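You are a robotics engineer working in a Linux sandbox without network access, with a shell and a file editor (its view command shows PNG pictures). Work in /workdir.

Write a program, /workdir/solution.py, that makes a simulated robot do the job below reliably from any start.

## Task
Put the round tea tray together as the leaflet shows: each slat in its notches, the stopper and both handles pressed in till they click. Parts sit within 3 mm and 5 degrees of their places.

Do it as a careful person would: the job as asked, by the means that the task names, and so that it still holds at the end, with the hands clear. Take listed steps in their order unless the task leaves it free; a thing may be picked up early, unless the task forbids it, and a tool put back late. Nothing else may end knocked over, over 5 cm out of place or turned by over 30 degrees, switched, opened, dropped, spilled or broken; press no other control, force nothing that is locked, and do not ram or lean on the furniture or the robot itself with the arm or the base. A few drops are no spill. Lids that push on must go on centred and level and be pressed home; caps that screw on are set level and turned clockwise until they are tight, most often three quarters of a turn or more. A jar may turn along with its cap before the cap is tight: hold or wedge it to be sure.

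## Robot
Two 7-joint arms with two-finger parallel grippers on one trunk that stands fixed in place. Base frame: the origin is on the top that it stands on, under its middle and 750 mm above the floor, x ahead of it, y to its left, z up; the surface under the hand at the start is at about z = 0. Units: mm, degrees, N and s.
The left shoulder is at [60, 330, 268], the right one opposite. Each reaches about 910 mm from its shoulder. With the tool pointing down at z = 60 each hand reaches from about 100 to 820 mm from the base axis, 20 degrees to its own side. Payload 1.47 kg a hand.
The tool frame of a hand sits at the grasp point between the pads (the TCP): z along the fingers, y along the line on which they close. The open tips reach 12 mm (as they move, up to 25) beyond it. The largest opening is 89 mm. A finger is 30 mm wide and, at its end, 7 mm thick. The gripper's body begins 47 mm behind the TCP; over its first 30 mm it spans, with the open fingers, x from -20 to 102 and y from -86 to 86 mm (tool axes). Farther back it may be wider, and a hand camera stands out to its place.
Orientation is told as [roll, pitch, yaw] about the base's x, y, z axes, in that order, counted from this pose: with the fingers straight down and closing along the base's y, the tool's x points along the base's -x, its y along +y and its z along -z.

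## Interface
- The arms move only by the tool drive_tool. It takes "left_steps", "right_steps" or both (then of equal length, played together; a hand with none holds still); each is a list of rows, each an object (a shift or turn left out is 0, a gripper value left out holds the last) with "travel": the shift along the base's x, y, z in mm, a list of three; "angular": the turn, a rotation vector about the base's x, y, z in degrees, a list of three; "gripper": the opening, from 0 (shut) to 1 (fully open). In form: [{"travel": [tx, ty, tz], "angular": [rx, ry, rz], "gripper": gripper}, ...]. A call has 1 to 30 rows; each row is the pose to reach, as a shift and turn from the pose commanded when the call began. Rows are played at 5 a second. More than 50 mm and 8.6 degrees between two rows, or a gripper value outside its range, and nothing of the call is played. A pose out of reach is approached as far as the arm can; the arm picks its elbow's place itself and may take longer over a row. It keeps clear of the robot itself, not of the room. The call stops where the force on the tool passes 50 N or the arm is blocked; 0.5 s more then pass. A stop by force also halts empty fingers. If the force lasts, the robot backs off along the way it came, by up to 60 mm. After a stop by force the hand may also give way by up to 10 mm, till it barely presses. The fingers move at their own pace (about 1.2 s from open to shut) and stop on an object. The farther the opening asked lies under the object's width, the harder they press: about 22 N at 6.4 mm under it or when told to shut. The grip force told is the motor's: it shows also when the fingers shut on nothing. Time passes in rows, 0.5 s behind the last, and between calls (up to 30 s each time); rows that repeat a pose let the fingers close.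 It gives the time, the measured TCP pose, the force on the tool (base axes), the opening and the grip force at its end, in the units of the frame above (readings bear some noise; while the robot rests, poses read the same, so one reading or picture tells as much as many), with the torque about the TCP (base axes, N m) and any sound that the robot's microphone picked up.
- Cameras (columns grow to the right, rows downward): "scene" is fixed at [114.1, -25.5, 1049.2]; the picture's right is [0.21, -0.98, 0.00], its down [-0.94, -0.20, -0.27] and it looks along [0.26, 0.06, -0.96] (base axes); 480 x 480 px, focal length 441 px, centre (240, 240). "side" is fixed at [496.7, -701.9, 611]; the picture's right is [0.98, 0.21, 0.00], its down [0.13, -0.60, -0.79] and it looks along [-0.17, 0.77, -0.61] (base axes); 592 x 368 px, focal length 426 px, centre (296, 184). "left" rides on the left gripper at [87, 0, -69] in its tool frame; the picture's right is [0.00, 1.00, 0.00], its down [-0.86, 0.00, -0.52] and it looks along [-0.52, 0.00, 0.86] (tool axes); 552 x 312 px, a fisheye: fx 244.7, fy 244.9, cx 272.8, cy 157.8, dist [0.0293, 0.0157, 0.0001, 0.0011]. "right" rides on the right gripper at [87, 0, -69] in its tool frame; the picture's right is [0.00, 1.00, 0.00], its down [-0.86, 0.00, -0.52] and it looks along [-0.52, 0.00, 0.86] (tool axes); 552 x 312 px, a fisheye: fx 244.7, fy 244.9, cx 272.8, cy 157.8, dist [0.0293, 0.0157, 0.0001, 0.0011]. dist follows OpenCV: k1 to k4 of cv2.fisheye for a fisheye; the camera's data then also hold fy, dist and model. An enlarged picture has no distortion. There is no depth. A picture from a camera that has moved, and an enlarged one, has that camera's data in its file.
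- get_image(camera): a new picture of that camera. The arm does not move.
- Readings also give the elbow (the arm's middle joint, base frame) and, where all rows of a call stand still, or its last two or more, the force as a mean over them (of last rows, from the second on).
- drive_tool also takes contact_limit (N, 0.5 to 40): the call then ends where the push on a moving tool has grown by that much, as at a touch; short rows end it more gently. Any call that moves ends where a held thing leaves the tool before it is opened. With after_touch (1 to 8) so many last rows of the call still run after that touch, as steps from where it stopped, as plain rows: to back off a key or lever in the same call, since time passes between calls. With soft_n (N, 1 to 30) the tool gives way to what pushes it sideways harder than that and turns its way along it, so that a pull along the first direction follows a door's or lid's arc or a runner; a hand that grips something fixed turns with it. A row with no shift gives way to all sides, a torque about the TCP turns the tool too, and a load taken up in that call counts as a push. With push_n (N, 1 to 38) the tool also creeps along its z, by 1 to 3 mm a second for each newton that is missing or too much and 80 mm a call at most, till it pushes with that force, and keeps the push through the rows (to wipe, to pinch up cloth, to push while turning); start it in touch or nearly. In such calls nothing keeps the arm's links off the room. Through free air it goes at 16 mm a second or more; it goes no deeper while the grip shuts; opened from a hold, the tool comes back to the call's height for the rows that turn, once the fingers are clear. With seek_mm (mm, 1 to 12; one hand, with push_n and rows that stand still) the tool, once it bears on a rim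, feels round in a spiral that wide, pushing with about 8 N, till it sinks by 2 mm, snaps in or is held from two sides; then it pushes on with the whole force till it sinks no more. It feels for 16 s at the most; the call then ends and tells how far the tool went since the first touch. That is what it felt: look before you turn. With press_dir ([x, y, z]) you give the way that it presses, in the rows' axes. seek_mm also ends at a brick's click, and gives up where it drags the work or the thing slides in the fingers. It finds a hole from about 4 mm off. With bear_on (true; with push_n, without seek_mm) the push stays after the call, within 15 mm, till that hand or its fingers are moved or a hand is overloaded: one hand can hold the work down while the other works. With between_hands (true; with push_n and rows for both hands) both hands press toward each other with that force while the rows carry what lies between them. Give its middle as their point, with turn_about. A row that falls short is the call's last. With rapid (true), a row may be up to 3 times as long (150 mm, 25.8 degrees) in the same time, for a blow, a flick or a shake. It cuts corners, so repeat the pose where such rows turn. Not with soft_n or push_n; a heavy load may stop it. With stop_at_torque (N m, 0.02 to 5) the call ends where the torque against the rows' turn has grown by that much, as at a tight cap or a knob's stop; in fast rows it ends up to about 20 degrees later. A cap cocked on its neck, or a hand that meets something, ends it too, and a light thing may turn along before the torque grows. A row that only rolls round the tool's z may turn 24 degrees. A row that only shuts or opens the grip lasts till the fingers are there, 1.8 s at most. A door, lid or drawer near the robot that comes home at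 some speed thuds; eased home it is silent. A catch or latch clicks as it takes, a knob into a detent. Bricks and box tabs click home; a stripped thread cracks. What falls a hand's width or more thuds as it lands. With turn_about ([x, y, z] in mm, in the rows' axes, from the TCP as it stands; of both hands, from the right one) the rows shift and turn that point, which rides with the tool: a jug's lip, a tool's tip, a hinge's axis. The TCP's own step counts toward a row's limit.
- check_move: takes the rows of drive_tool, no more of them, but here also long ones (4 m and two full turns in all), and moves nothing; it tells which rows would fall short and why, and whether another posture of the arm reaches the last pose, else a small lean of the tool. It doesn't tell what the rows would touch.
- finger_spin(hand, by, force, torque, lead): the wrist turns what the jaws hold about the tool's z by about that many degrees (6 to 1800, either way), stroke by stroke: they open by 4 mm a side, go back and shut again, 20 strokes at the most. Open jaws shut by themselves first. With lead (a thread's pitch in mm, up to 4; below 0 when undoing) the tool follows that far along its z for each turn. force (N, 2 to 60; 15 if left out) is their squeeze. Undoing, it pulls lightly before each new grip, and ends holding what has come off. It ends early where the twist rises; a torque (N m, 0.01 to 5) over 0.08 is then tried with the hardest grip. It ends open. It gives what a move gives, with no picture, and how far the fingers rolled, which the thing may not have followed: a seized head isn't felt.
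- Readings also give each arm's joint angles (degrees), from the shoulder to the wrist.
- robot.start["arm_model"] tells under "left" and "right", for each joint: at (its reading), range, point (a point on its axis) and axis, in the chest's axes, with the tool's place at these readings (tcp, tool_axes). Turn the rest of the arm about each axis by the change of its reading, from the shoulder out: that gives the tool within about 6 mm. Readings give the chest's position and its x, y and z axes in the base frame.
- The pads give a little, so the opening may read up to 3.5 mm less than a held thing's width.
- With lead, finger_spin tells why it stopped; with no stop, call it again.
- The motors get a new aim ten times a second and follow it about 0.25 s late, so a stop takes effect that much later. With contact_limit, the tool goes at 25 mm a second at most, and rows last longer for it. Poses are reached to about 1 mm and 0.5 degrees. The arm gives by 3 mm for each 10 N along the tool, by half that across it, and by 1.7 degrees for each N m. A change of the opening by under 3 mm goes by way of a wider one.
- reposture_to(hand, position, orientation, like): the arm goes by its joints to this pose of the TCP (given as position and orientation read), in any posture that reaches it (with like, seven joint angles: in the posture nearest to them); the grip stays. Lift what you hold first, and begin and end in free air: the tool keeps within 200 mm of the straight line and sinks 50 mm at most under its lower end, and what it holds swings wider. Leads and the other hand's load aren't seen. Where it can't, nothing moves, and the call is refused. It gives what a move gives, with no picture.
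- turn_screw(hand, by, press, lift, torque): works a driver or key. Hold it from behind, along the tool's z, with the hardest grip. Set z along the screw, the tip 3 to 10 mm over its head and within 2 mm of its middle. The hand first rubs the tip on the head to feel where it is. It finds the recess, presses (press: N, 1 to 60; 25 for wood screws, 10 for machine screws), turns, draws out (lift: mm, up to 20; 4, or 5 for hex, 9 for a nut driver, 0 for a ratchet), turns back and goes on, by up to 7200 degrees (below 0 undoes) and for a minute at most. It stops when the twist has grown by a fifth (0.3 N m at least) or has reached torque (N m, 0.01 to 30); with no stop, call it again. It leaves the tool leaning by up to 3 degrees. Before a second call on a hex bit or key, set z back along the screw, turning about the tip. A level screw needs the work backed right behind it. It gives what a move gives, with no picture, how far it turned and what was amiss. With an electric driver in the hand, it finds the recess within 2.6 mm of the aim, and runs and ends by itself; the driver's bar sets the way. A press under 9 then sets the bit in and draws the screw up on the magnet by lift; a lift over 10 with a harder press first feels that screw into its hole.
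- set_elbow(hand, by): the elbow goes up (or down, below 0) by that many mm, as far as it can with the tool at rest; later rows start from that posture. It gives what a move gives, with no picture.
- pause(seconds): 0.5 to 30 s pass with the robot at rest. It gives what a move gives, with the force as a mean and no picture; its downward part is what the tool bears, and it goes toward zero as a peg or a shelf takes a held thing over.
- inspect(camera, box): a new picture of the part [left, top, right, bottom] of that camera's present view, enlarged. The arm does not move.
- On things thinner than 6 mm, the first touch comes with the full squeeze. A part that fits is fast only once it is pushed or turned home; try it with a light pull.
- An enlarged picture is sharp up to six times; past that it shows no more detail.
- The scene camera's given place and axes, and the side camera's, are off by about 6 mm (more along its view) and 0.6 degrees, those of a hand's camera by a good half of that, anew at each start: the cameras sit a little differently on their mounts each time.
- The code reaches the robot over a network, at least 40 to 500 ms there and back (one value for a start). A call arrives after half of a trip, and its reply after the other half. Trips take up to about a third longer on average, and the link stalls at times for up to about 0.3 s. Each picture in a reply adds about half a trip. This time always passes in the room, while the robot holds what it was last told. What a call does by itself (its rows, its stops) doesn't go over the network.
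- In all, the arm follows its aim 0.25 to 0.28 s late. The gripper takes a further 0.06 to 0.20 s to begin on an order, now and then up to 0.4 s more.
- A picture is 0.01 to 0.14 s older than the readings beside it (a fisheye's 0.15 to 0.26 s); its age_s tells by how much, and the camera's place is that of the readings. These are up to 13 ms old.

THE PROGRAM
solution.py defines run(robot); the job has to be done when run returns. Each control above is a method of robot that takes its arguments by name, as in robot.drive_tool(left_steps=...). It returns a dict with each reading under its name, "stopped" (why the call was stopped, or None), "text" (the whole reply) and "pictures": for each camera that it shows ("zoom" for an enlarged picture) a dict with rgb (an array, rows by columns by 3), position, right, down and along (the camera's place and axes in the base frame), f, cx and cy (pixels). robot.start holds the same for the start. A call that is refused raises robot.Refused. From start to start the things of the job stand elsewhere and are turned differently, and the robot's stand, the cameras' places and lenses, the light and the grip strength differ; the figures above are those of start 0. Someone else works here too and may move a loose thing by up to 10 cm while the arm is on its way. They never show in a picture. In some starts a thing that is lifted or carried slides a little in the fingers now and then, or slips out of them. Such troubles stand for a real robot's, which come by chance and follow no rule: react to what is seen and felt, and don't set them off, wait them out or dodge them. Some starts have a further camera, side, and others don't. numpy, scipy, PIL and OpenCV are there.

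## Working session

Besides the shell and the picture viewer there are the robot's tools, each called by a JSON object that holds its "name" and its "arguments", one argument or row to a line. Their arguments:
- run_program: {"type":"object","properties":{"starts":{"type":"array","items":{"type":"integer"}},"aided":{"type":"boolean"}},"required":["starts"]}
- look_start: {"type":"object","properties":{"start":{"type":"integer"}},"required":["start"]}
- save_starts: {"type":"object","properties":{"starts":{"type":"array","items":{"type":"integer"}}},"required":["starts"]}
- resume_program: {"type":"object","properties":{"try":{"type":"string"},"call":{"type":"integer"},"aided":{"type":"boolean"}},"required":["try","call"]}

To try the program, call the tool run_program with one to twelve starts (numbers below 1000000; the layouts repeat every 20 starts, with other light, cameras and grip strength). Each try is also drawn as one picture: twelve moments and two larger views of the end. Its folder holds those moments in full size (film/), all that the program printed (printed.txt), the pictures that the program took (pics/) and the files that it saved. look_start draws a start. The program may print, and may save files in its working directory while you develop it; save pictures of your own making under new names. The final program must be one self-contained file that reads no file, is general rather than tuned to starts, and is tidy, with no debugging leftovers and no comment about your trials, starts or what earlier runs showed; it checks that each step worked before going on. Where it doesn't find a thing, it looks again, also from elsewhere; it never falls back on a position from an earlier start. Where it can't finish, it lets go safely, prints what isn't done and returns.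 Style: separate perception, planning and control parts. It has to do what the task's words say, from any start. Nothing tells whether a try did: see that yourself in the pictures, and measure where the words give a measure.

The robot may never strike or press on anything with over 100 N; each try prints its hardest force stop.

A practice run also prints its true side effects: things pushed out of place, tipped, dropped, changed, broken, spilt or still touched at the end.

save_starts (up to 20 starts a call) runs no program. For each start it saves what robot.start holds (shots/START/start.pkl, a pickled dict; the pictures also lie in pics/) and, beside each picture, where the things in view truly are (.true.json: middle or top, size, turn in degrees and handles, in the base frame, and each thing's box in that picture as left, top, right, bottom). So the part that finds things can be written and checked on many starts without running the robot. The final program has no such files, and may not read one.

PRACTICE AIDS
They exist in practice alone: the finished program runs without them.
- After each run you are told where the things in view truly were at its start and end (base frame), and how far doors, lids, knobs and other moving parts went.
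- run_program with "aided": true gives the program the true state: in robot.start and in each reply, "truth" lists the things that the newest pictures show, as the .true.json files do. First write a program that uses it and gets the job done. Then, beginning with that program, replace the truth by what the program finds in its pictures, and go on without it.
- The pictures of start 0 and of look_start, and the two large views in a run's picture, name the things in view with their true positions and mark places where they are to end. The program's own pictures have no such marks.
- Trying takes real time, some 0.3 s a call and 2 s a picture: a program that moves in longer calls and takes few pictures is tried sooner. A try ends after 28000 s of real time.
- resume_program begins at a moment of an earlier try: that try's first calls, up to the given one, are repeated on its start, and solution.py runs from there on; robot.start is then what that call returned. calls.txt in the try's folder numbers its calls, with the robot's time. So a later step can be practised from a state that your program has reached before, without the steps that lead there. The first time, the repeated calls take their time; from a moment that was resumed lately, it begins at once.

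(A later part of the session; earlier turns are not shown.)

{"name": "run_program", "arguments": {
  "starts": [612,601,603,614,619,610,613,611,604,618,608,616]
}}

```text
start 612: the program ran to its end; ended at 916 s after 626 calls; force stops 0; side effects: none; picture: runs/028_start612/film.png
truly, at the start (base frame, mm): longest dark slat middle [267.0, 280.0, 20.0], turned 0.0 degrees; long pale slat middle [266.0, 214.0, 20.0], turned 167.0 degrees; long pale slat middle [267.0, 338.0, 20.0], turned 0.0 degrees; short dark slat middle [321.0, 399.0, 17.0], turned -148.0 degrees; short dark slat middle [267.0, 309.0, 20.0], turned 0.0 degrees; short pale slat middle [510.0, 231.0, 7.0], turned 164.0 degrees; short pale slat middle [444.0, 372.0, 7.0], turned 178.0 degrees; notched bearer middle [247.0, -109.0, 20.0], turned 1.0 degrees; notched bearer middle [210.0, -175.0, 18.0], turned 0.0 degrees; brass handle middle [352.0, -198.0, 10.0], turned 10.0 degrees; brass handle middle [154.0, -309.0, 22.0], turned 47.0 degrees; red drain stopper middle [157.0, -239.0, 19.0], turned 8.0 degrees; kettle lid middle [456.0, -122.0, 207.0], turned to 80.0 degrees (shut 0.0, open 80.0); kettle lid button middle [452.0, -145.0, 148.0], slid to -0.0 (shut 0.0, open 3.0); earbud case lid middle [382.0, 496.0, 20.0], turned to -0.0 degrees (shut 0.0, open 100.0); mobile phone middle [263.0, 429.0, 5.0], turned -84.0 degrees
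truly, at the end (base frame, mm): longest dark slat middle [251.0, 50.0, 35.0], turned -89.0 degrees; long pale slat middle [228.0, 50.0, 35.0], turned -89.0 degrees; long pale slat middle [273.0, 50.0, 35.0], turned -89.0 degrees; short dark slat middle [204.0, 48.0, 35.0], turned -89.0 degrees; short dark slat middle [296.0, 51.0, 35.0], turned -89.0 degrees; short pale slat middle [518.0, 185.0, 7.0], turned 172.0 degrees; short pale slat middle [444.0, 372.0, 7.0], turned 178.0 degrees; notched bearer middle [250.0, 76.0, 22.0], turned 0.0 degrees; notched bearer middle [251.0, 24.0, 22.0], turned -180.0 degrees; brass handle middle [352.0, -198.0, 10.0], turned 10.0 degrees; brass handle middle [154.0, -309.0, 22.0], turned 47.0 degrees; kettle lid middle [456.0, -122.0, 207.0], turned to 80.0 degrees (shut 0.0, open 80.0); kettle lid button middle [452.0, -145.0, 148.0], slid to -0.0 (shut 0.0, open 3.0); slat board middle [312.0, 280.0, 7.0], turned -90.0 degrees; cleaning cloth middle [345.0, -411.0, 5.0]; mobile phone middle [263.0, 429.0, 5.0], turned -84.0 degrees
truly, parts that move: kettle lid turns from 0 (shut) to 80 (open) degrees: 80 at the start, 80 to 80 on the way, 80 at the end; kettle lid button slides from 0 (shut) to 3 (open) mm: -0 at the start, -0 to -0 on the way, -0 at the end; earbud case lid turns from 0 (shut) to 100 (open) degrees: -0 at the start, -0 to -0 on the way, -0 at the end; kettle switch turns from 0 (shut) to 14 (open) degrees: 0 at the start, 0 to 0 on the way, 0 at the end
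bearer: it slipped out of the fingers
bearer: it slipped out of the fingers
long pale slat: it slipped out of the fingers
long pale slat: it slipped out of the fingers
short pale slat: the fingers did not close on it as they should
short pale slat: it lay too close to something to be gripped
short pale slat: it lay too close to something to be gripped
short pale slat: it lay too close to something to be gripped
short pale slat: it lay too close to something to be gripped
short pale slat: it lay too close to something to be gripped
short pale slat: it lay too close to something to be gripped
short pale slat: it lay too close to something to be gripped
short pale slat: it lay too close to something to be gripped
short pale slat: it lay too close to something to be gripped
short pale slat: it lay too close to something to be gripped
short pale slat: it lay too close to something to be gripped
Not fitted: short pale slat, short pale slat, handle, handle
leant: 0 calls 626 real 1498 cpu 83

start 601: the program ran to its end; ended at 7 s after 3 calls; force stops 0; side effects: none; picture: runs/028_start601/film.png
truly, at the start (base frame, mm): longest dark slat middle [317.0, 230.0, 20.0], turned 0.0 degrees; long pale slat middle [439.0, 324.0, 7.0], turned 1.0 degrees; long pale slat middle [317.0, 288.0, 20.0], turned 0.0 degrees; short dark slat middle [317.0, 201.0, 20.0], turned 0.0 degrees; short dark slat middle [319.0, 164.0, 20.0], turned 7.0 degrees; short pale slat middle [276.0, 383.0, 17.0], turned -15.0 degrees; short pale slat middle [553.0, 203.0, 7.0], turned 70.0 degrees; notched bearer middle [416.0, -227.0, 12.0], turned 90.0 degrees; notched bearer middle [302.0, -206.0, 20.0], turned 0.0 degrees; brass handle middle [342.0, -248.0, 31.0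], turned -90.0 degrees; brass handle middle [195.0, -355.0, 22.0], turned -132.0 degrees; red drain stopper middle [167.0, -210.0, 9.0], turned 61.0 degrees; kettle lid middle [506.0, -172.0, 207.0], turned to 80.0 degrees (shut 0.0, open 80.0); kettle lid button middle [502.0, -195.0, 148.0], slid to -0.0 (shut 0.0, open 3.0); bottle cap middle [700.0, 473.0, 174.0], turned -52.0 degrees; stoneware cup middle [468.0, -13.0, 35.0], turned 111.0 degrees
truly, at the end (base frame, mm): longest dark slat middle [317.0, 230.0, 20.0], turned 0.0 degrees; long pale slat middle [439.0, 324.0, 7.0], turned 1.0 degrees; long pale slat middle [317.0, 288.0, 20.0], turned 0.0 degrees; short dark slat middle [317.0, 201.0, 20.0], turned 0.0 degrees; short dark slat middle [319.0, 164.0, 20.0], turned 7.0 degrees; short pale slat middle [276.0, 383.0, 17.0], turned -15.0 degrees; short pale slat middle [553.0, 203.0, 7.0], turned 70.0 degrees; notched bearer middle [416.0, -227.0, 12.0], turned 90.0 degrees; notched bearer middle [302.0, -206.0, 20.0], turned 0.0 degrees; brass handle middle [342.0, -248.0, 31.0], turned -90.0 degrees; brass handle middle [195.0, -355.0, 22.0], turned -132.0 degrees; red drain stopper middle [167.0, -210.0, 9.0], turned 61.0 degrees; kettle lid middle [506.0, -172.0, 207.0], turned to 80.0 degrees (shut 0.0, open 80.0); bottle cap middle [700.0, 473.0, 174.0], turned -52.0 degrees; kettle lid button middle [502.0, -195.0, 148.0], slid to -0.0 (shut 0.0, open 3.0); tea tray leaflet middle [682.0, 155.0, 147.0], turned -90.0 degrees
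truly, parts that move: kettle lid turns from 0 (shut) to 80 (open) degrees: 80 at the start, 80 to 80 on the way, 80 at the end; kettle lid button slides from 0 (shut) to 3 (open) mm: -0 at the start, -0 to -0 on the way, -0 at the end; earbud case lid turns from 0 (shut) to 100 (open) degrees: -0 at the start, -0 to -0 on the way, -0 at the end
Stopped: the tub was not found
Not fitted: stopper, bearer, bearer, longest dark slat, long pale slat, long pale slat, short dark slat, short dark slat, short pale slat, short pale slat, handle, handle
leant: 0 calls 3 real 17 cpu 10

start 603: the program ran to its end; ended at 577 s after 366 calls; force stops 0; side effects: none; picture: runs/028_start603/film.png
truly, at the start (base frame, mm): longest dark slat middle [484.0, 262.0, 7.0], turned 87.0 degrees; long pale slat middle [267.0, 172.0, 20.0], turned 0.0 degrees; long pale slat middle [226.0, 319.0, 13.0], turned 13.0 degrees; short dark slat middle [267.0, 201.0, 20.0], turned 0.0 degrees; short dark slat middle [267.0, 259.0, 20.0], turned 0.0 degrees; short pale slat middle [417.0, 191.0, 18.0], turned -148.0 degrees; short pale slat middle [403.0, 296.0, 15.0], turned 179.0 degrees; notched bearer middle [258.0, -164.0, 20.0], turned 1.0 degrees; notched bearer middle [259.0, -200.0, 20.0], turned 1.0 degrees; brass handle middle [300.0, -241.0, 31.0], turned -89.0 degrees; brass handle middle [318.0, -272.0, 30.0], turned -87.0 degrees; red drain stopper middle [151.0, -248.0, 11.0], turned -159.0 degrees; kettle lid middle [456.0, -172.0, 207.0], turned to 80.0 degrees (shut 0.0, open 80.0); kettle lid button middle [452.0, -195.0, 148.0], slid to -0.0 (shut 0.0, open 3.0); bottle cap middle [650.0, 473.0, 174.0], turned -52.0 degrees; electric kettle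 middle [461.0, -140.0, 74.0], turned -99.0 degrees
truly, at the end (base frame, mm): longest dark slat middle [252.0, 0.0, 35.0], turned 90.0 degrees; long pale slat middle [267.0, 180.0, 20.0], turned 0.0 degrees; long pale slat middle [276.0, -1.0, 35.0], turned -90.0 degrees; short dark slat middle [267.0, 201.0, 20.0], turned 0.0 degrees; short dark slat middle [267.0, 259.0, 20.0], turned 0.0 degrees; short pale slat middle [417.0, 191.0, 18.0], turned -148.0 degrees; short pale slat middle [403.0, 296.0, 15.0], turned 179.0 degrees; notched bearer middle [252.0, -27.0, 22.0], turned 0.0 degrees; notched bearer middle [253.0, 25.0, 22.0], turned 0.0 degrees; brass handle middle [300.0, -241.0, 31.0], turned -89.0 degrees; brass handle middle [318.0, -271.0, 30.0], turned -87.0 degrees; red drain stopper middle [252.0, 0.0, 15.0], turned 17.0 degrees; kettle lid middle [456.0, -172.0, 207.0], turned to 80.0 degrees (shut 0.0, open 80.0); kettle lid button middle [452.0, -195.0, 148.0], slid to -0.0 (shut 0.0, open 3.0); mobile phone middle [263.0, 380.0, 5.0], turned -85.0 degrees; earbud case lid middle [382.0, 446.0, 20.0], turned to -0.0 degrees (shut 0.0, open 100.0)
truly, parts that move: kettle lid turns from 0 (shut) to 80 (open) degrees: 80 at the start, 80 to 80 on the way, 80 at the end; kettle lid button slides from 0 (shut) to 3 (open) mm: -0 at the start, -0 to -0 on the way, -0 at the end; earbud case lid turns from 0 (shut) to 100 (open) degrees: -0 at the start, -0 to -0 on the way, -0 at the end; kettle switch turns from 0 (shut) to 14 (open) degrees: 0 at the start, 0 to 0 on the way, 0 at the end
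long pale slat: it slipped out of the fingers
long pale slat: it lay too close to something to be gripped
long pale slat: it lay too close to something to be gripped
long pale slat: it lay too close to something to be gripped
long pale slat: it lay too close to something to be gripped
long pale slat: it lay too close to something to be gripped
long pale slat: it lay too close to something to be gripped
long pale slat: it lay too close to something to be gripped
long pale slat: it lay too close to something to be gripped
long pale slat: it lay too close to something to be gripped
long pale slat: it lay too close to something to be gripped
long pale slat: it lay too close to something to be gripped
long pale slat: it lay too close to something to be gripped
Not fitted: long pale slat, short dark slat, short dark slat, short pale slat, short pale slat, handle, handle
leant: 0 calls 366 real 964 cpu 50

start 614: the program ran to its end; ended at 980 s after 561 calls; force stops 0; side effects: none; picture: runs/028_start614/film.png
truly, at the start (base frame, mm): longest dark slat middle [477.0, 283.0, 7.0], turned -91.0 degrees; long pale slat middle [267.0, 222.0, 20.0], turned 0.0 degrees; long pale slat middle [267.0, 338.0, 20.0], turned 0.0 degrees; short dark slat middle [267.0, 251.0, 20.0], turned 0.0 degrees; short dark slat middle [255.0, 398.0, 16.0], turned -29.0 degrees; short pale slat middle [397.0, 280.0, 20.0], turned -90.0 degrees; short pale slat middle [437.0, 280.0, 20.0], turned -90.0 degrees; notched bearer middle [267.0, -111.0, 21.0], turned 8.0 degrees; notched bearer middle [252.0, -156.0, 20.0], turned 0.0 degrees; brass handle middle [272.0, -271.0, 22.0], turned 97.0 degrees; brass handle middle [194.0, -254.0, 13.0], turned 110.0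 degrees; red drain stopper middle [354.0, -244.0, 11.0], turned 71.0 degrees; kettle lid middle [456.0, -122.0, 207.0], turned to 80.0 degrees (shut 0.0, open 80.0); kettle lid button middle [452.0, -145.0, 148.0], slid to -0.0 (shut 0.0, open 3.0); electric kettle middle [461.0, -90.0, 74.0], turned -99.0 degrees; stoneware cup middle [419.0, 37.0, 35.0], turned 111.0 degrees
truly, at the end (base frame, mm): longest dark slat middle [254.0, 50.0, 35.0], turned -91.0 degrees; long pale slat middle [277.0, 50.0, 35.0], turned -91.0 degrees; long pale slat middle [231.0, 51.0, 35.0], turned -91.0 degrees; short dark slat middle [300.0, 50.0, 35.0], turned -90.0 degrees; short dark slat middle [208.0, 49.0, 35.0], turned -90.0 degrees; short pale slat middle [322.0, 49.0, 35.0], turned -90.0 degrees; short pale slat middle [185.0, 50.0, 35.0], turned -91.0 degrees; notched bearer middle [254.0, 76.0, 22.0], turned 0.0 degrees; notched bearer middle [254.0, 24.0, 22.0], turned 0.0 degrees; brass handle middle [252.0, -56.0, 55.0], turned -89.0 degrees; brass handle middle [252.0, 156.0, 55.0], turned 90.0 degrees; red drain stopper middle [252.0, 50.0, 15.0], turned 8.0 degrees; kettle lid middle [456.0, -122.0, 207.0], turned to 80.0 degrees (shut 0.0, open 80.0); kettle lid button middle [452.0, -145.0, 148.0], slid to -0.0 (shut 0.0, open 3.0); slat board middle [312.0, 280.0, 7.0], turned -90.0 degrees; cleaning cloth middle [345.0, -411.0, 5.0]
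truly, parts that move: kettle lid turns from 0 (shut) to 80 (open) degrees: 80 at the start, 80 to 80 on the way, 80 at the end; kettle lid button slides from 0 (shut) to 3 (open) mm: -0 at the start, -0 to -0 on the way, -0 at the end; earbud case lid turns from 0 (shut) to 100 (open) degrees: -0 at the start, -0 to -0 on the way, -0 at the end; kettle switch turns from 0 (shut) to 14 (open) degrees: 0 at the start, 0 to 0 on the way, 0 at the end
handle: the fingers met something on the way down
handle: it cannot be fitted from this grip
The tray is put together.
leant: 0 calls 561 real 1478 cpu 50

start 619: the program ran to its end; ended at 895 s after 549 calls; force stops 0; side effects: none; picture: runs/028_start619/film.png
truly, at the start (base frame, mm): longest dark slat middle [319.0, 229.0, 20.0], turned 0.0 degrees; long pale slat middle [319.0, 171.0, 20.0], turned 0.0 degrees; long pale slat middle [396.0, 300.0, 19.0], turned 5.0 degrees; short dark slat middle [319.0, 200.0, 20.0], turned 0.0 degrees; short dark slat middle [232.0, 322.0, 16.0], turned 94.0 degrees; short pale slat middle [325.0, 378.0, 17.0], turned 26.0 degrees; short pale slat middle [544.0, 215.0, 11.0], turned 134.0 degrees; notched bearer middle [290.0, -240.0, 20.0], turned -93.0 degrees; notched bearer middle [278.0, -136.0, 12.0], turned 179.0 degrees; brass handle middle [233.0, -245.0, 30.0], turned -135.0 degrees; brass handle middle [396.0, -333.0, 10.0], turned 66.0 degrees; red drain stopper middle [258.0, -191.0, 18.0], turned 113.0 degrees; kettle lid middle [506.0, -172.0, 207.0], turned to 80.0 degrees (shut 0.0, open 80.0); kettle lid button middle [502.0, -195.0, 148.0], slid to -0.0 (shut 0.0, open 3.0); electric kettle middle [511.0, -140.0, 74.0],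 turned -99.0 degrees; stoneware cup middle [468.0, -13.0, 35.0], turned 111.0 degrees
truly, at the end (base frame, mm): longest dark slat middle [301.0, 1.0, 35.0], turned -90.0 degrees; long pale slat middle [324.0, 1.0, 35.0], turned -90.0 degrees; long pale slat middle [279.0, 1.0, 35.0], turned -90.0 degrees; short dark slat middle [347.0, 0.0, 35.0], turned -90.0 degrees; short dark slat middle [256.0, 0.0, 35.0], turned 90.0 degrees; short pale slat middle [233.0, 0.0, 35.0], turned -90.0 degrees; short pale slat middle [371.0, 0.0, 35.0], turned 90.0 degrees; notched bearer middle [302.0, 26.0, 22.0], turned -180.0 degrees; notched bearer middle [302.0, -26.0, 22.0], turned -180.0 degrees; brass handle middle [302.0, -106.0, 55.0], turned -89.0 degrees; brass handle middle [302.0, 106.0, 55.0], turned 90.0 degrees; red drain stopper middle [302.0, 0.0, 15.0], turned 72.0 degrees; kettle lid middle [506.0, -172.0, 207.0], turned to 80.0 degrees (shut 0.0, open 80.0); kettle lid button middle [502.0, -195.0, 148.0], slid to -0.0 (shut 0.0, open 3.0); mobile phone middle [305.0, 403.0, 5.0], turned -63.0 degrees; bearer board middle [302.0, -232.0, 9.0], turned -90.0 degrees
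truly, parts that move: kettle lid turns from 0 (shut) to 80 (open) degrees: 80 at the start, 80 to 80 on the way, 80 at the end; kettle lid button slides from 0 (shut) to 3 (open) mm: -0 at the start, -0 to -0 on the way, -0 at the end; earbud case lid turns from 0 (shut) to 100 (open) degrees: -0 at the start, -0 to -0 on the way, -0 at the end; kettle switch turns from 0 (shut) to 14 (open) degrees: 0 at the start, 0 to 0 on the way, 0 at the end
stopper: the fingers met something on the way down
stopper: it slipped out of the fingers
stopper: it lay too close to something to be gripped
stopper: it lay too close to something to be gripped
stopper: it cannot be fitted from this grip
The tray is put together.
leant: 0 calls 549 real 1340 cpu 55

start 610: the program ran to its end; ended at 613 s after 416 calls; force stops 0; side effects: none; picture: runs/028_start610/film.png
truly, at the start (base frame, mm): longest dark slat middle [296.0, 226.0, 20.0], turned 0.0 degrees; long pale slat middle [296.0, 168.0, 20.0], turned 0.0 degrees; long pale slat middle [296.0, 284.0, 20.0], turned 0.0 degrees; short dark slat middle [296.0, 197.0, 20.0], turned 0.0 degrees; short dark slat middle [327.0, 380.0, 17.0], turned 0.0 degrees; short pale slat middle [469.0, 317.0, 13.0], turned -143.0 degrees; short pale slat middle [546.0, 228.0, 7.0], turned 73.0 degrees; notched bearer middle [304.0, -165.0, 20.0], turned 4.0 degrees; notched bearer middle [306.0, -201.0, 20.0], turned 4.0 degrees; brass handle middle [320.0, -258.0, 30.0], turned 79.0 degrees; brass handle middle [518.0, -293.0, 22.0], turned 113.0 degrees; red drain stopper middle [197.0, -306.0, 11.0], turned -95.0 degrees; kettle lid middle [506.0, -172.0, 207.0], turned to 80.0 degrees (shut 0.0, open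 80.0); kettle lid button middle [502.0, -195.0, 148.0], slid to -0.0 (shut 0.0, open 3.0); electric kettle middle [511.0, -140.0, 74.0], turned -99.0 degrees; stoneware cup middle [468.0, -13.0, 35.0], turned 111.0 degrees
truly, at the end (base frame, mm): longest dark slat middle [301.0, 0.0, 35.0], turned -91.0 degrees; long pale slat middle [278.0, 0.0, 35.0], turned -91.0 degrees; long pale slat middle [324.0, -1.0, 35.0], turned -91.0 degrees; short dark slat middle [347.0, -1.0, 35.0], turned -91.0 degrees; short dark slat middle [255.0, 0.0, 35.0], turned -90.0 degrees; short pale slat middle [370.0, -1.0, 35.0], turned 89.0 degrees; short pale slat middle [232.0, -1.0, 35.0], turned -91.0 degrees; notched bearer middle [301.0, -27.0, 22.0], turned 0.0 degrees; notched bearer middle [301.0, 26.0, 22.0], turned 0.0 degrees; brass handle middle [301.0, -106.0, 55.0], turned 91.0 degrees; brass handle middle [302.0, 106.0, 55.0], turned 91.0 degrees; red drain stopper middle [301.0, 0.0, 15.0], turned -60.0 degrees; kettle lid middle [506.0, -172.0, 207.0], turned to 80.0 degrees (shut 0.0, open 80.0); kettle lid button middle [502.0, -195.0, 148.0], slid to -0.0 (shut 0.0, open 3.0); mobile phone middle [305.0, 399.0, 5.0], turned -106.0 degrees; bearer board middle [308.0, -227.0, 9.0], turned -86.0 degrees
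truly, parts that move: kettle lid turns from 0 (shut) to 80 (open) degrees: 80 at the start, 80 to 80 on the way, 80 at the end; kettle lid button slides from 0 (shut) to 3 (open) mm: -0 at the start, -0 to -0 on the way, -0 at the end; earbud case lid turns from 0 (shut) to 100 (open) degrees: -0 at the start, -0 to -0 on the way, -0 at the end; kettle switch turns from 0 (shut) to 14 (open) degrees: 0 at the start, 0 to 0 on the way, 0 at the end
The tray is put together.
leant: 0 calls 416 real 975 cpu 36

start 613: the program ran to its end; ended at 1099 s after 654 calls; force stops 1, the hardest at 55 N; side effects: none; picture: runs/028_start613/film.png
truly, at the start (base frame, mm): longest dark slat middle [162.0, 182.0, 15.0], turned 179.0 degrees; long pale slat middle [267.0, 122.0, 20.0], turned 0.0 degrees; long pale slat middle [327.0, 299.0, 7.0], turned -176.0 degrees; short dark slat middle [248.0, 368.0, 17.0], turned 22.0 degrees; short dark slat middle [267.0, 209.0, 20.0], turned 0.0 degrees; short pale slat middle [485.0, 183.0, 7.0], turned 103.0 degrees; short pale slat middle [364.0, 178.0, 15.0], turned -95.0 degrees; notched bearer middle [213.0, -186.0, 9.0], turned -14.0 degrees; notched bearer middle [160.0, -412.0, 17.0], turned 86.0 degrees; brass handle middle [422.0, -335.0, 22.0], turned 9.0 degrees; brass handle middle [328.0, -359.0, 27.0], turned 37.0 degrees; red drain stopper middle [285.0, -285.0, 19.0], turned 121.0 degrees; kettle lid middle [456.0, -222.0, 207.0], turned to 80.0 degrees (shut 0.0, open 80.0); bottle cap middle [650.0, 423.0, 174.0], turned -52.0 degrees; earbud case lid middle [382.0, 396.0, 20.0], turned to -0.0 degrees (shut 0.0, open 100.0); lipstick middle [424.0, 403.0, 6.0], turned -74.0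 degrees
truly, at the end (base frame, mm): longest dark slat middle [252.0, -52.0, 35.0], turned 89.0 degrees; long pale slat middle [229.0, -52.0, 35.0], turned -91.0 degrees; long pale slat middle [274.0, -49.0, 37.0], turned 91.0 degrees; short dark slat middle [206.0, -52.0, 35.0], turned -90.0 degrees; short dark slat middle [298.0, -53.0, 35.0], turned -91.0 degrees; short pale slat middle [321.0, -53.0, 35.0], turned 89.0 degrees; short pale slat middle [183.0, -53.0, 35.0], turned -90.0 degrees; notched bearer middle [252.0, -76.0, 22.0], turned 0.0 degrees; notched bearer middle [252.0, -24.0, 22.0], turned 180.0 degrees; brass handle middle [252.0, 56.0, 55.0], turned 91.0 degrees; brass handle middle [374.0, -151.0, 22.0], turned 46.0 degrees; red drain stopper middle [252.0, -50.0, 15.0], turned -178.0 degrees; kettle lid middle [456.0, -222.0, 207.0], turned to 80.0 degrees (shut 0.0, open 80.0); kettle lid button middle [452.0, -245.0, 148.0], slid to -0.0 (shut 0.0, open 3.0); bearer board middle [282.0, -205.0, 41.0], turned 54.0 degrees; earbud case lid middle [382.0, 396.0, 20.0], turned to -0.0 degrees (shut 0.0, open 100.0)
truly, parts that move: kettle lid turns from 0 (shut) to 80 (open) degrees: 80 at the start, 80 to 80 on the way, 80 at the end; earbud case lid turns from 0 (shut) to 100 (open) degrees: -0 at the start, -0 to -0 on the way, -0 at the end; kettle lid button slides from 0 (shut) to 3 (open) mm: -0 at the start, -0 to -0 on the way, -0 at the end; kettle switch turns from 0 (shut) to 14 (open) degrees: 0 at the start, 0 to 0 on the way, 0 at the end; top desk drawer slides from 0 (shut) to 360 (open) mm: 0 at the start, 0 to 0 on the way, 0 at the end
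handle: it met something above its place
handle: it could not be lined up with its place
handle: it was not found
handle: it was not found
Not fitted: handle
leant: 0 calls 654 real 1741 cpu 76

start 611: the program ran to its end; ended at 8 s after 3 calls; force stops 0; side effects: none; picture: runs/028_start611/film.png
truly, at the start (base frame, mm): longest dark slat middle [304.0, 240.0, 20.0], turned -2.0 degrees; long pale slat middle [302.0, 182.0, 20.0], turned -2.0 degrees; long pale slat middle [232.0, 360.0, 17.0], turned 51.0 degrees; short dark slat middle [422.0, 321.0, 13.0], turned 167.0 degrees; short dark slat middle [323.0, 341.0, 17.0], turned -84.0 degrees; short pale slat middle [434.0, 235.0, 20.0], turned -92.0 degrees; short pale slat middle [497.0, 205.0, 15.0], turned -157.0 degrees; notched bearer middle [283.0, -167.0, 20.0], turned -4.0 degrees; notched bearer middle [281.0, -203.0, 20.0], turned -4.0 degrees; brass handle middle [220.0, -391.0, 22.0], turned 80.0 degrees; brass handle middle [450.0, -260.0, 22.0], turned 81.0 degrees; red drain stopper middle [334.0, -342.0, 9.0], turned 1.0 degrees; kettle lid middle [506.0, -172.0, 207.0], turned to 80.0 degrees (shut 0.0, open 80.0); electric kettle middle [511.0, -140.0, 74.0], turned -99.0 degrees; bottle cap middle [700.0, 473.0, 174.0], turned -52.0 degrees; stoneware cup middle [468.0, -13.0, 35.0], turned 111.0 degrees
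truly, at the end (base frame, mm): longest dark slat middle [304.0, 240.0, 20.0], turned -2.0 degrees; long pale slat middle [302.0, 182.0, 20.0], turned -2.0 degrees; long pale slat middle [232.0, 360.0, 17.0], turned 51.0 degrees; short dark slat middle [422.0, 321.0, 13.0], turned 167.0 degrees; short dark slat middle [323.0, 341.0, 17.0], turned -84.0 degrees; short pale slat middle [434.0, 235.0, 20.0], turned -92.0 degrees; short pale slat middle [497.0, 205.0, 15.0], turned -157.0 degrees; notched bearer middle [283.0, -167.0, 20.0], turned -4.0 degrees; notched bearer middle [281.0, -203.0, 20.0], turned -4.0 degrees; brass handle middle [220.0, -391.0, 22.0], turned 80.0 degrees; brass handle middle [450.0, -260.0, 22.0], turned 81.0 degrees; red drain stopper middle [334.0, -342.0, 9.0], turned 1.0 degrees; bottle cap middle [700.0, 473.0, 174.0], turned -52.0 degrees; kettle lid middle [506.0, -172.0, 207.0], turned to 80.0 degrees (shut 0.0, open 80.0); kettle lid button middle [502.0, -195.0, 148.0], slid to -0.0 (shut 0.0, open 3.0); water bottle middle [700.0, 473.0, 89.0], turned -52.0 degrees
truly, parts that move: kettle lid turns from 0 (shut) to 80 (open) degrees: 80 at the start, 80 to 80 on the way, 80 at the end; earbud case lid turns from 0 (shut) to 100 (open) degrees: -0 at the start, -0 to -0 on the way, -0 at the end; kettle lid button slides from 0 (shut) to 3 (open) mm: -0 at the start, -0 to -0 on the way, -0 at the end
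Stopped: the tub was not found
Not fitted: stopper, bearer, bearer, longest dark slat, long pale slat, long pale slat, short dark slat, short dark slat, short pale slat, short pale slat, handle, handle
leant: 0 calls 3 real 18 cpu 10

start 604: the program ran to its end; ended at 685 s after 433 calls; force stops 0; side effects: none; picture: runs/028_start604/film.png
truly, at the start (base frame, mm): longest dark slat middle [268.0, 240.0, 20.0], turned -1.0 degrees; long pale slat middle [253.0, 136.0, 7.0], turned -178.0 degrees; long pale slat middle [375.0, 282.0, 19.0], turned 3.0 degrees; short dark slat middle [317.0, 201.0, 20.0], turned 0.0 degrees; short dark slat middle [256.0, 379.0, 17.0], turned 29.0 degrees; short pale slat middle [558.0, 206.0, 7.0], turned -50.0 degrees; short pale slat middle [459.0, 227.0, 15.0], turned -176.0 degrees; notched bearer middle [281.0, -163.0, 20.0], turned 3.0 degrees; notched bearer middle [283.0, -199.0, 20.0], turned 3.0 degrees; brass handle middle [517.0, -306.0, 22.0], turned 130.0 degrees; brass handle middle [205.0, -362.0, 22.0], turned 37.0 degrees; red drain stopper middle [281.0, -304.0, 19.0], turned -80.0 degrees; kettle lid middle [506.0, -172.0, 207.0], turned to 80.0 degrees (shut 0.0, open 80.0); kettle lid button middle [502.0, -195.0, 148.0], slid to -0.0 (shut 0.0, open 3.0); electric kettle middle [511.0, -140.0, 74.0], turned -99.0 degrees; stoneware cup middle [469.0, -13.0, 35.0], turned 111.0 degrees
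truly, at the end (base frame, mm): longest dark slat middle [300.0, -1.0, 35.0], turned -90.0 degrees; long pale slat middle [278.0, 0.0, 35.0], turned 90.0 degrees; long pale slat middle [323.0, -1.0, 35.0], turned -90.0 degrees; short dark slat middle [346.0, -1.0, 35.0], turned -90.0 degrees; short dark slat middle [254.0, 0.0, 35.0], turned -90.0 degrees; short pale slat middle [231.0, 0.0, 35.0], turned -90.0 degrees; short pale slat middle [369.0, 0.0, 35.0], turned 90.0 degrees; notched bearer middle [301.0, -27.0, 22.0], turned 0.0 degrees; notched bearer middle [300.0, 26.0, 22.0], turned 0.0 degrees; brass handle middle [302.0, -106.0, 55.0], turned 91.0 degrees; brass handle middle [302.0, 106.0, 55.0], turned 90.0 degrees; red drain stopper middle [302.0, 0.0, 15.0], turned -19.0 degrees; kettle lid middle [506.0, -172.0, 207.0], turned to 80.0 degrees (shut 0.0, open 80.0); kettle lid button middle [502.0, -195.0, 148.0], slid to -0.0 (shut 0.0, open 3.0); mobile phone middle [291.0, 403.0, 5.0], turned -84.0 degrees; bearer board middle [285.0, -225.0, 9.0], turned -87.0 degrees
truly, parts that move: kettle lid turns from 0 (shut) to 80 (open) degrees: 80 at the start, 80 to 80 on the way, 80 at the end; kettle lid button slides from 0 (shut) to 3 (open) mm: -0 at the start, -0 to -0 on the way, -0 at the end; earbud case lid turns from 0 (shut) to 100 (open) degrees: -0 at the start, -0 to -0 on the way, -0 at the end; kettle switch turns from 0 (shut) to 14 (open) degrees: 0 at the start, 0 to 0 on the way, 0 at the end
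short pale slat: it met something above its place
The tray is put together.
leant: 0 calls 433 real 1050 cpu 33

start 618: the program ran to its end; ended at 653 s after 416 calls; force stops 0; side effects: none; picture: runs/028_start618/film.png
truly, at the start (base frame, mm): longest dark slat middle [267.0, 180.0, 20.0], turned 0.0 degrees; long pale slat middle [267.0, 122.0, 20.0], turned 0.0 degrees; long pale slat middle [370.0, 286.0, 13.0], turned 80.0 degrees; short dark slat middle [267.0, 151.0, 20.0], turned 0.0 degrees; short dark slat middle [216.0, 307.0, 17.0], turned 145.0 degrees; short pale slat middle [478.0, 253.0, 13.0], turned 157.0 degrees; short pale slat middle [536.0, 170.0, 7.0], turned 105.0 degrees; notched bearer middle [243.0, -208.0, 20.0], turned 1.0 degrees; notched bearer middle [243.0, -244.0, 20.0], turned 1.0 degrees; brass handle middle [363.0, -211.0, 22.0], turned 7.0 degrees; brass handle middle [254.0, -328.0, 30.0], turned 106.0 degrees; red drain stopper middle [406.0, -330.0, 11.0], turned -19.0 degrees; kettle lid middle [456.0, -222.0, 207.0], turned to 80.0 degrees (shut 0.0, open 80.0); kettle lid button middle [452.0, -245.0, 148.0], slid to -0.0 (shut 0.0, open 3.0); electric kettle middle [461.0, -190.0, 74.0], turned -99.0 degrees; stoneware cup middle [418.0, -63.0, 35.0], turned 111.0 degrees
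truly, at the end (base frame, mm): longest dark slat middle [251.0, -52.0, 35.0], turned -92.0 degrees; long pale slat middle [228.0, -51.0, 35.0], turned -92.0 degrees; long pale slat middle [274.0, -50.0, 35.0], turned -92.0 degrees; short dark slat middle [297.0, -50.0, 35.0], turned -92.0 degrees; short dark slat middle [205.0, -50.0, 35.0], turned 88.0 degrees; short pale slat middle [182.0, -50.0, 35.0], turned -92.0 degrees; short pale slat middle [320.0, -51.0, 35.0], turned -92.0 degrees; notched bearer middle [250.0, -77.0, 22.0], turned 0.0 degrees; notched bearer middle [252.0, -25.0, 22.0], turned 0.0 degrees; brass handle middle [252.0, -157.0, 55.0], turned -89.0 degrees; brass handle middle [252.0, 55.0, 55.0], turned 90.0 degrees; red drain stopper middle [252.0, -51.0, 15.0], turned 47.0 degrees; kettle lid middle [456.0, -222.0, 207.0], turned to 80.0 degrees (shut 0.0, open 80.0); kettle lid button middle [452.0, -245.0, 148.0], slid to -0.0 (shut 0.0, open 3.0); earbud case lid middle [382.0, 396.0, 20.0], turned to -0.0 degrees (shut 0.0, open 100.0); mobile phone middle [263.0, 329.0, 5.0], turned -84.0 degrees
truly, parts that move: kettle lid turns from 0 (shut) to 80 (open) degrees: 80 at the start, 80 to 80 on the way, 80 at the end; kettle lid button slides from 0 (shut) to 3 (open) mm: -0 at the start, -0 to -0 on the way, -0 at the end; earbud case lid turns from 0 (shut) to 100 (open) degrees: -0 at the start, -0 to -0 on the way, -0 at the end; kettle switch turns from 0 (shut) to 14 (open) degrees: 0 at the start, 0 to 0 on the way, 0 at the end
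The tray is put together.
leant: 0 calls 416 real 1078 cpu 32

start 608: the program ran to its end; ended at 691 s after 465 calls; force stops 0; side effects: none; picture: runs/028_start608/film.png
truly, at the start (base frame, mm): longest dark slat middle [317.0, 230.0, 20.0], turned 0.0 degrees; long pale slat middle [317.0, 172.0, 20.0], turned 0.0 degrees; long pale slat middle [317.0, 288.0, 20.0], turned 0.0 degrees; short dark slat middle [317.0, 201.0, 20.0], turned 0.0 degrees; short dark slat middle [317.0, 259.0, 20.0], turned 0.0 degrees; short pale slat middle [466.0, 326.0, 7.0], turned 176.0 degrees; short pale slat middle [290.0, 412.0, 17.0], turned 83.0 degrees; notched bearer middle [312.0, -164.0, 20.0], turned 0.0 degrees; notched bearer middle [312.0, -200.0, 20.0], turned 0.0 degrees; brass handle middle [223.0, -242.0, 11.0], turned 37.0 degrees; brass handle middle [501.0, -306.0, 22.0], turned -98.0 degrees; red drain stopper middle [389.0, -341.0, 11.0], turned 6.0 degrees; kettle lid middle [506.0, -172.0, 207.0], turned to 80.0 degrees (shut 0.0, open 80.0); kettle lid button middle [502.0, -195.0, 148.0], slid to -0.0 (shut 0.0, open 3.0); stoneware cup middle [469.0, -13.0, 35.0], turned 111.0 degrees; electric kettle middle [511.0, -140.0, 74.0], turned -99.0 degrees
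truly, at the end (base frame, mm): longest dark slat middle [301.0, 2.0, 35.0], turned -90.0 degrees; long pale slat middle [278.0, 1.0, 35.0], turned -90.0 degrees; long pale slat middle [323.0, 1.0, 35.0], turned -89.0 degrees; short dark slat middle [254.0, 1.0, 35.0], turned -90.0 degrees; short dark slat middle [346.0, 0.0, 35.0], turned -90.0 degrees; short pale slat middle [369.0, 1.0, 35.0], turned 90.0 degrees; short pale slat middle [232.0, 0.0, 35.0], turned 90.0 degrees; notched bearer middle [300.0, -25.0, 22.0], turned 0.0 degrees; notched bearer middle [300.0, 27.0, 22.0], turned 0.0 degrees; brass handle middle [302.0, -105.0, 55.0], turned 90.0 degrees; brass handle middle [302.0, 107.0, 55.0], turned -90.0 degrees; red drain stopper middle [302.0, 1.0, 15.0], turned 115.0 degrees; kettle lid middle [506.0, -172.0, 207.0], turned to 80.0 degrees (shut 0.0, open 80.0); kettle lid button middle [502.0, -195.0, 148.0], slid to -0.0 (shut 0.0, open 3.0); mobile phone middle [295.0, 417.0, 5.0], turned -108.0 degrees; bearer board middle [312.0, -227.0, 9.0], turned -90.0 degrees
truly, parts that move: kettle lid turns from 0 (shut) to 80 (open) degrees: 80 at the start, 80 to 80 on the way, 80 at the end; kettle lid button slides from 0 (shut) to 3 (open) mm: -0 at the start, -0 to -0 on the way, -0 at the end; earbud case lid turns from 0 (shut) to 100 (open) degrees: -0 at the start, -0 to -0 on the way, -0 at the end; kettle switch turns from 0 (shut) to 14 (open) degrees: 0 at the start, 0 to 0 on the way, 0 at the end
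handle: it cannot be fitted from this grip
The tray is put together.
leant: 0 calls 465 real 1200 cpu 39

start 616: the program ran to its end; ended at 817 s after 434 calls; force stops 0; side effects: none; picture: runs/028_start616/film.png
truly, at the start (base frame, mm): longest dark slat middle [442.0, 249.0, 15.0], turned -10.0 degrees; long pale slat middle [221.0, 227.0, 20.0], turned -11.0 degrees; long pale slat middle [242.0, 403.0, 17.0], turned 110.0 degrees; short dark slat middle [234.0, 271.0, 20.0], turned 172.0 degrees; short dark slat middle [467.0, 207.0, 15.0], turned -177.0 degrees; short pale slat middle [354.0, 377.0, 17.0], turned -99.0 degrees; short pale slat middle [444.0, 320.0, 15.0], turned -42.0 degrees; notched bearer middle [274.0, -160.0, 20.0], turned 6.0 degrees; notched bearer middle [278.0, -196.0, 20.0], turned 6.0 degrees; brass handle middle [360.0, -291.0, 16.0], turned 96.0 degrees; brass handle middle [455.0, -291.0, 22.0], turned -15.0 degrees; red drain stopper middle [301.0, -345.0, 11.0], turned -5.0 degrees; kettle lid middle [506.0, -172.0, 207.0], turned to 80.0 degrees (shut 0.0, open 80.0); kettle lid button middle [502.0, -195.0, 148.0], slid to -0.0 (shut 0.0, open 3.0); stoneware cup middle [468.0, -13.0, 35.0], turned 111.0 degrees; electric kettle middle [511.0, -140.0, 74.0], turned -99.0 degrees
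truly, at the end (base frame, mm): longest dark slat middle [300.0, 0.0, 35.0], turned -90.0 degrees; long pale slat middle [324.0, 0.0, 35.0], turned -90.0 degrees; long pale slat middle [277.0, 0.0, 35.0], turned 90.0 degrees; short dark slat middle [254.0, 0.0, 35.0], turned 90.0 degrees; short dark slat middle [346.0, -1.0, 35.0], turned 90.0 degrees; short pale slat middle [370.0, -1.0, 35.0], turned 90.0 degrees; short pale slat middle [231.0, -1.0, 35.0], turned -91.0 degrees; notched bearer middle [300.0, -27.0, 22.0], turned 0.0 degrees; notched bearer middle [300.0, 25.0, 22.0], turned 0.0 degrees; brass handle middle [301.0, -106.0, 55.0], turned 89.0 degrees; brass handle middle [302.0, 106.0, 55.0], turned 90.0 degrees; red drain stopper middle [302.0, 0.0, 15.0], turned 56.0 degrees; kettle lid middle [506.0, -172.0, 207.0], turned to 80.0 degrees (shut 0.0, open 80.0); kettle lid button middle [502.0, -195.0, 148.0], slid to -0.0 (shut 0.0, open 3.0); slat board middle [321.0, 263.0, 7.0], turned -97.0 degrees; mobile phone middle [292.0, 417.0, 5.0], turned -91.0 degrees
truly, parts that move: kettle lid turns from 0 (shut) to 80 (open) degrees: 80 at the start, 80 to 80 on the way, 80 at the end; kettle lid button slides from 0 (shut) to 3 (open) mm: -0 at the start, -0 to -0 on the way, -0 at the end; earbud case lid turns from 0 (shut) to 100 (open) degrees: -0 at the start, -0 to -0 on the way, -0 at the end; kettle switch turns from 0 (shut) to 14 (open) degrees: 0 at the start, 0 to 0 on the way, 0 at the end
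The tray is put together.
leant: 0 calls 434 real 1192 cpu 37
```

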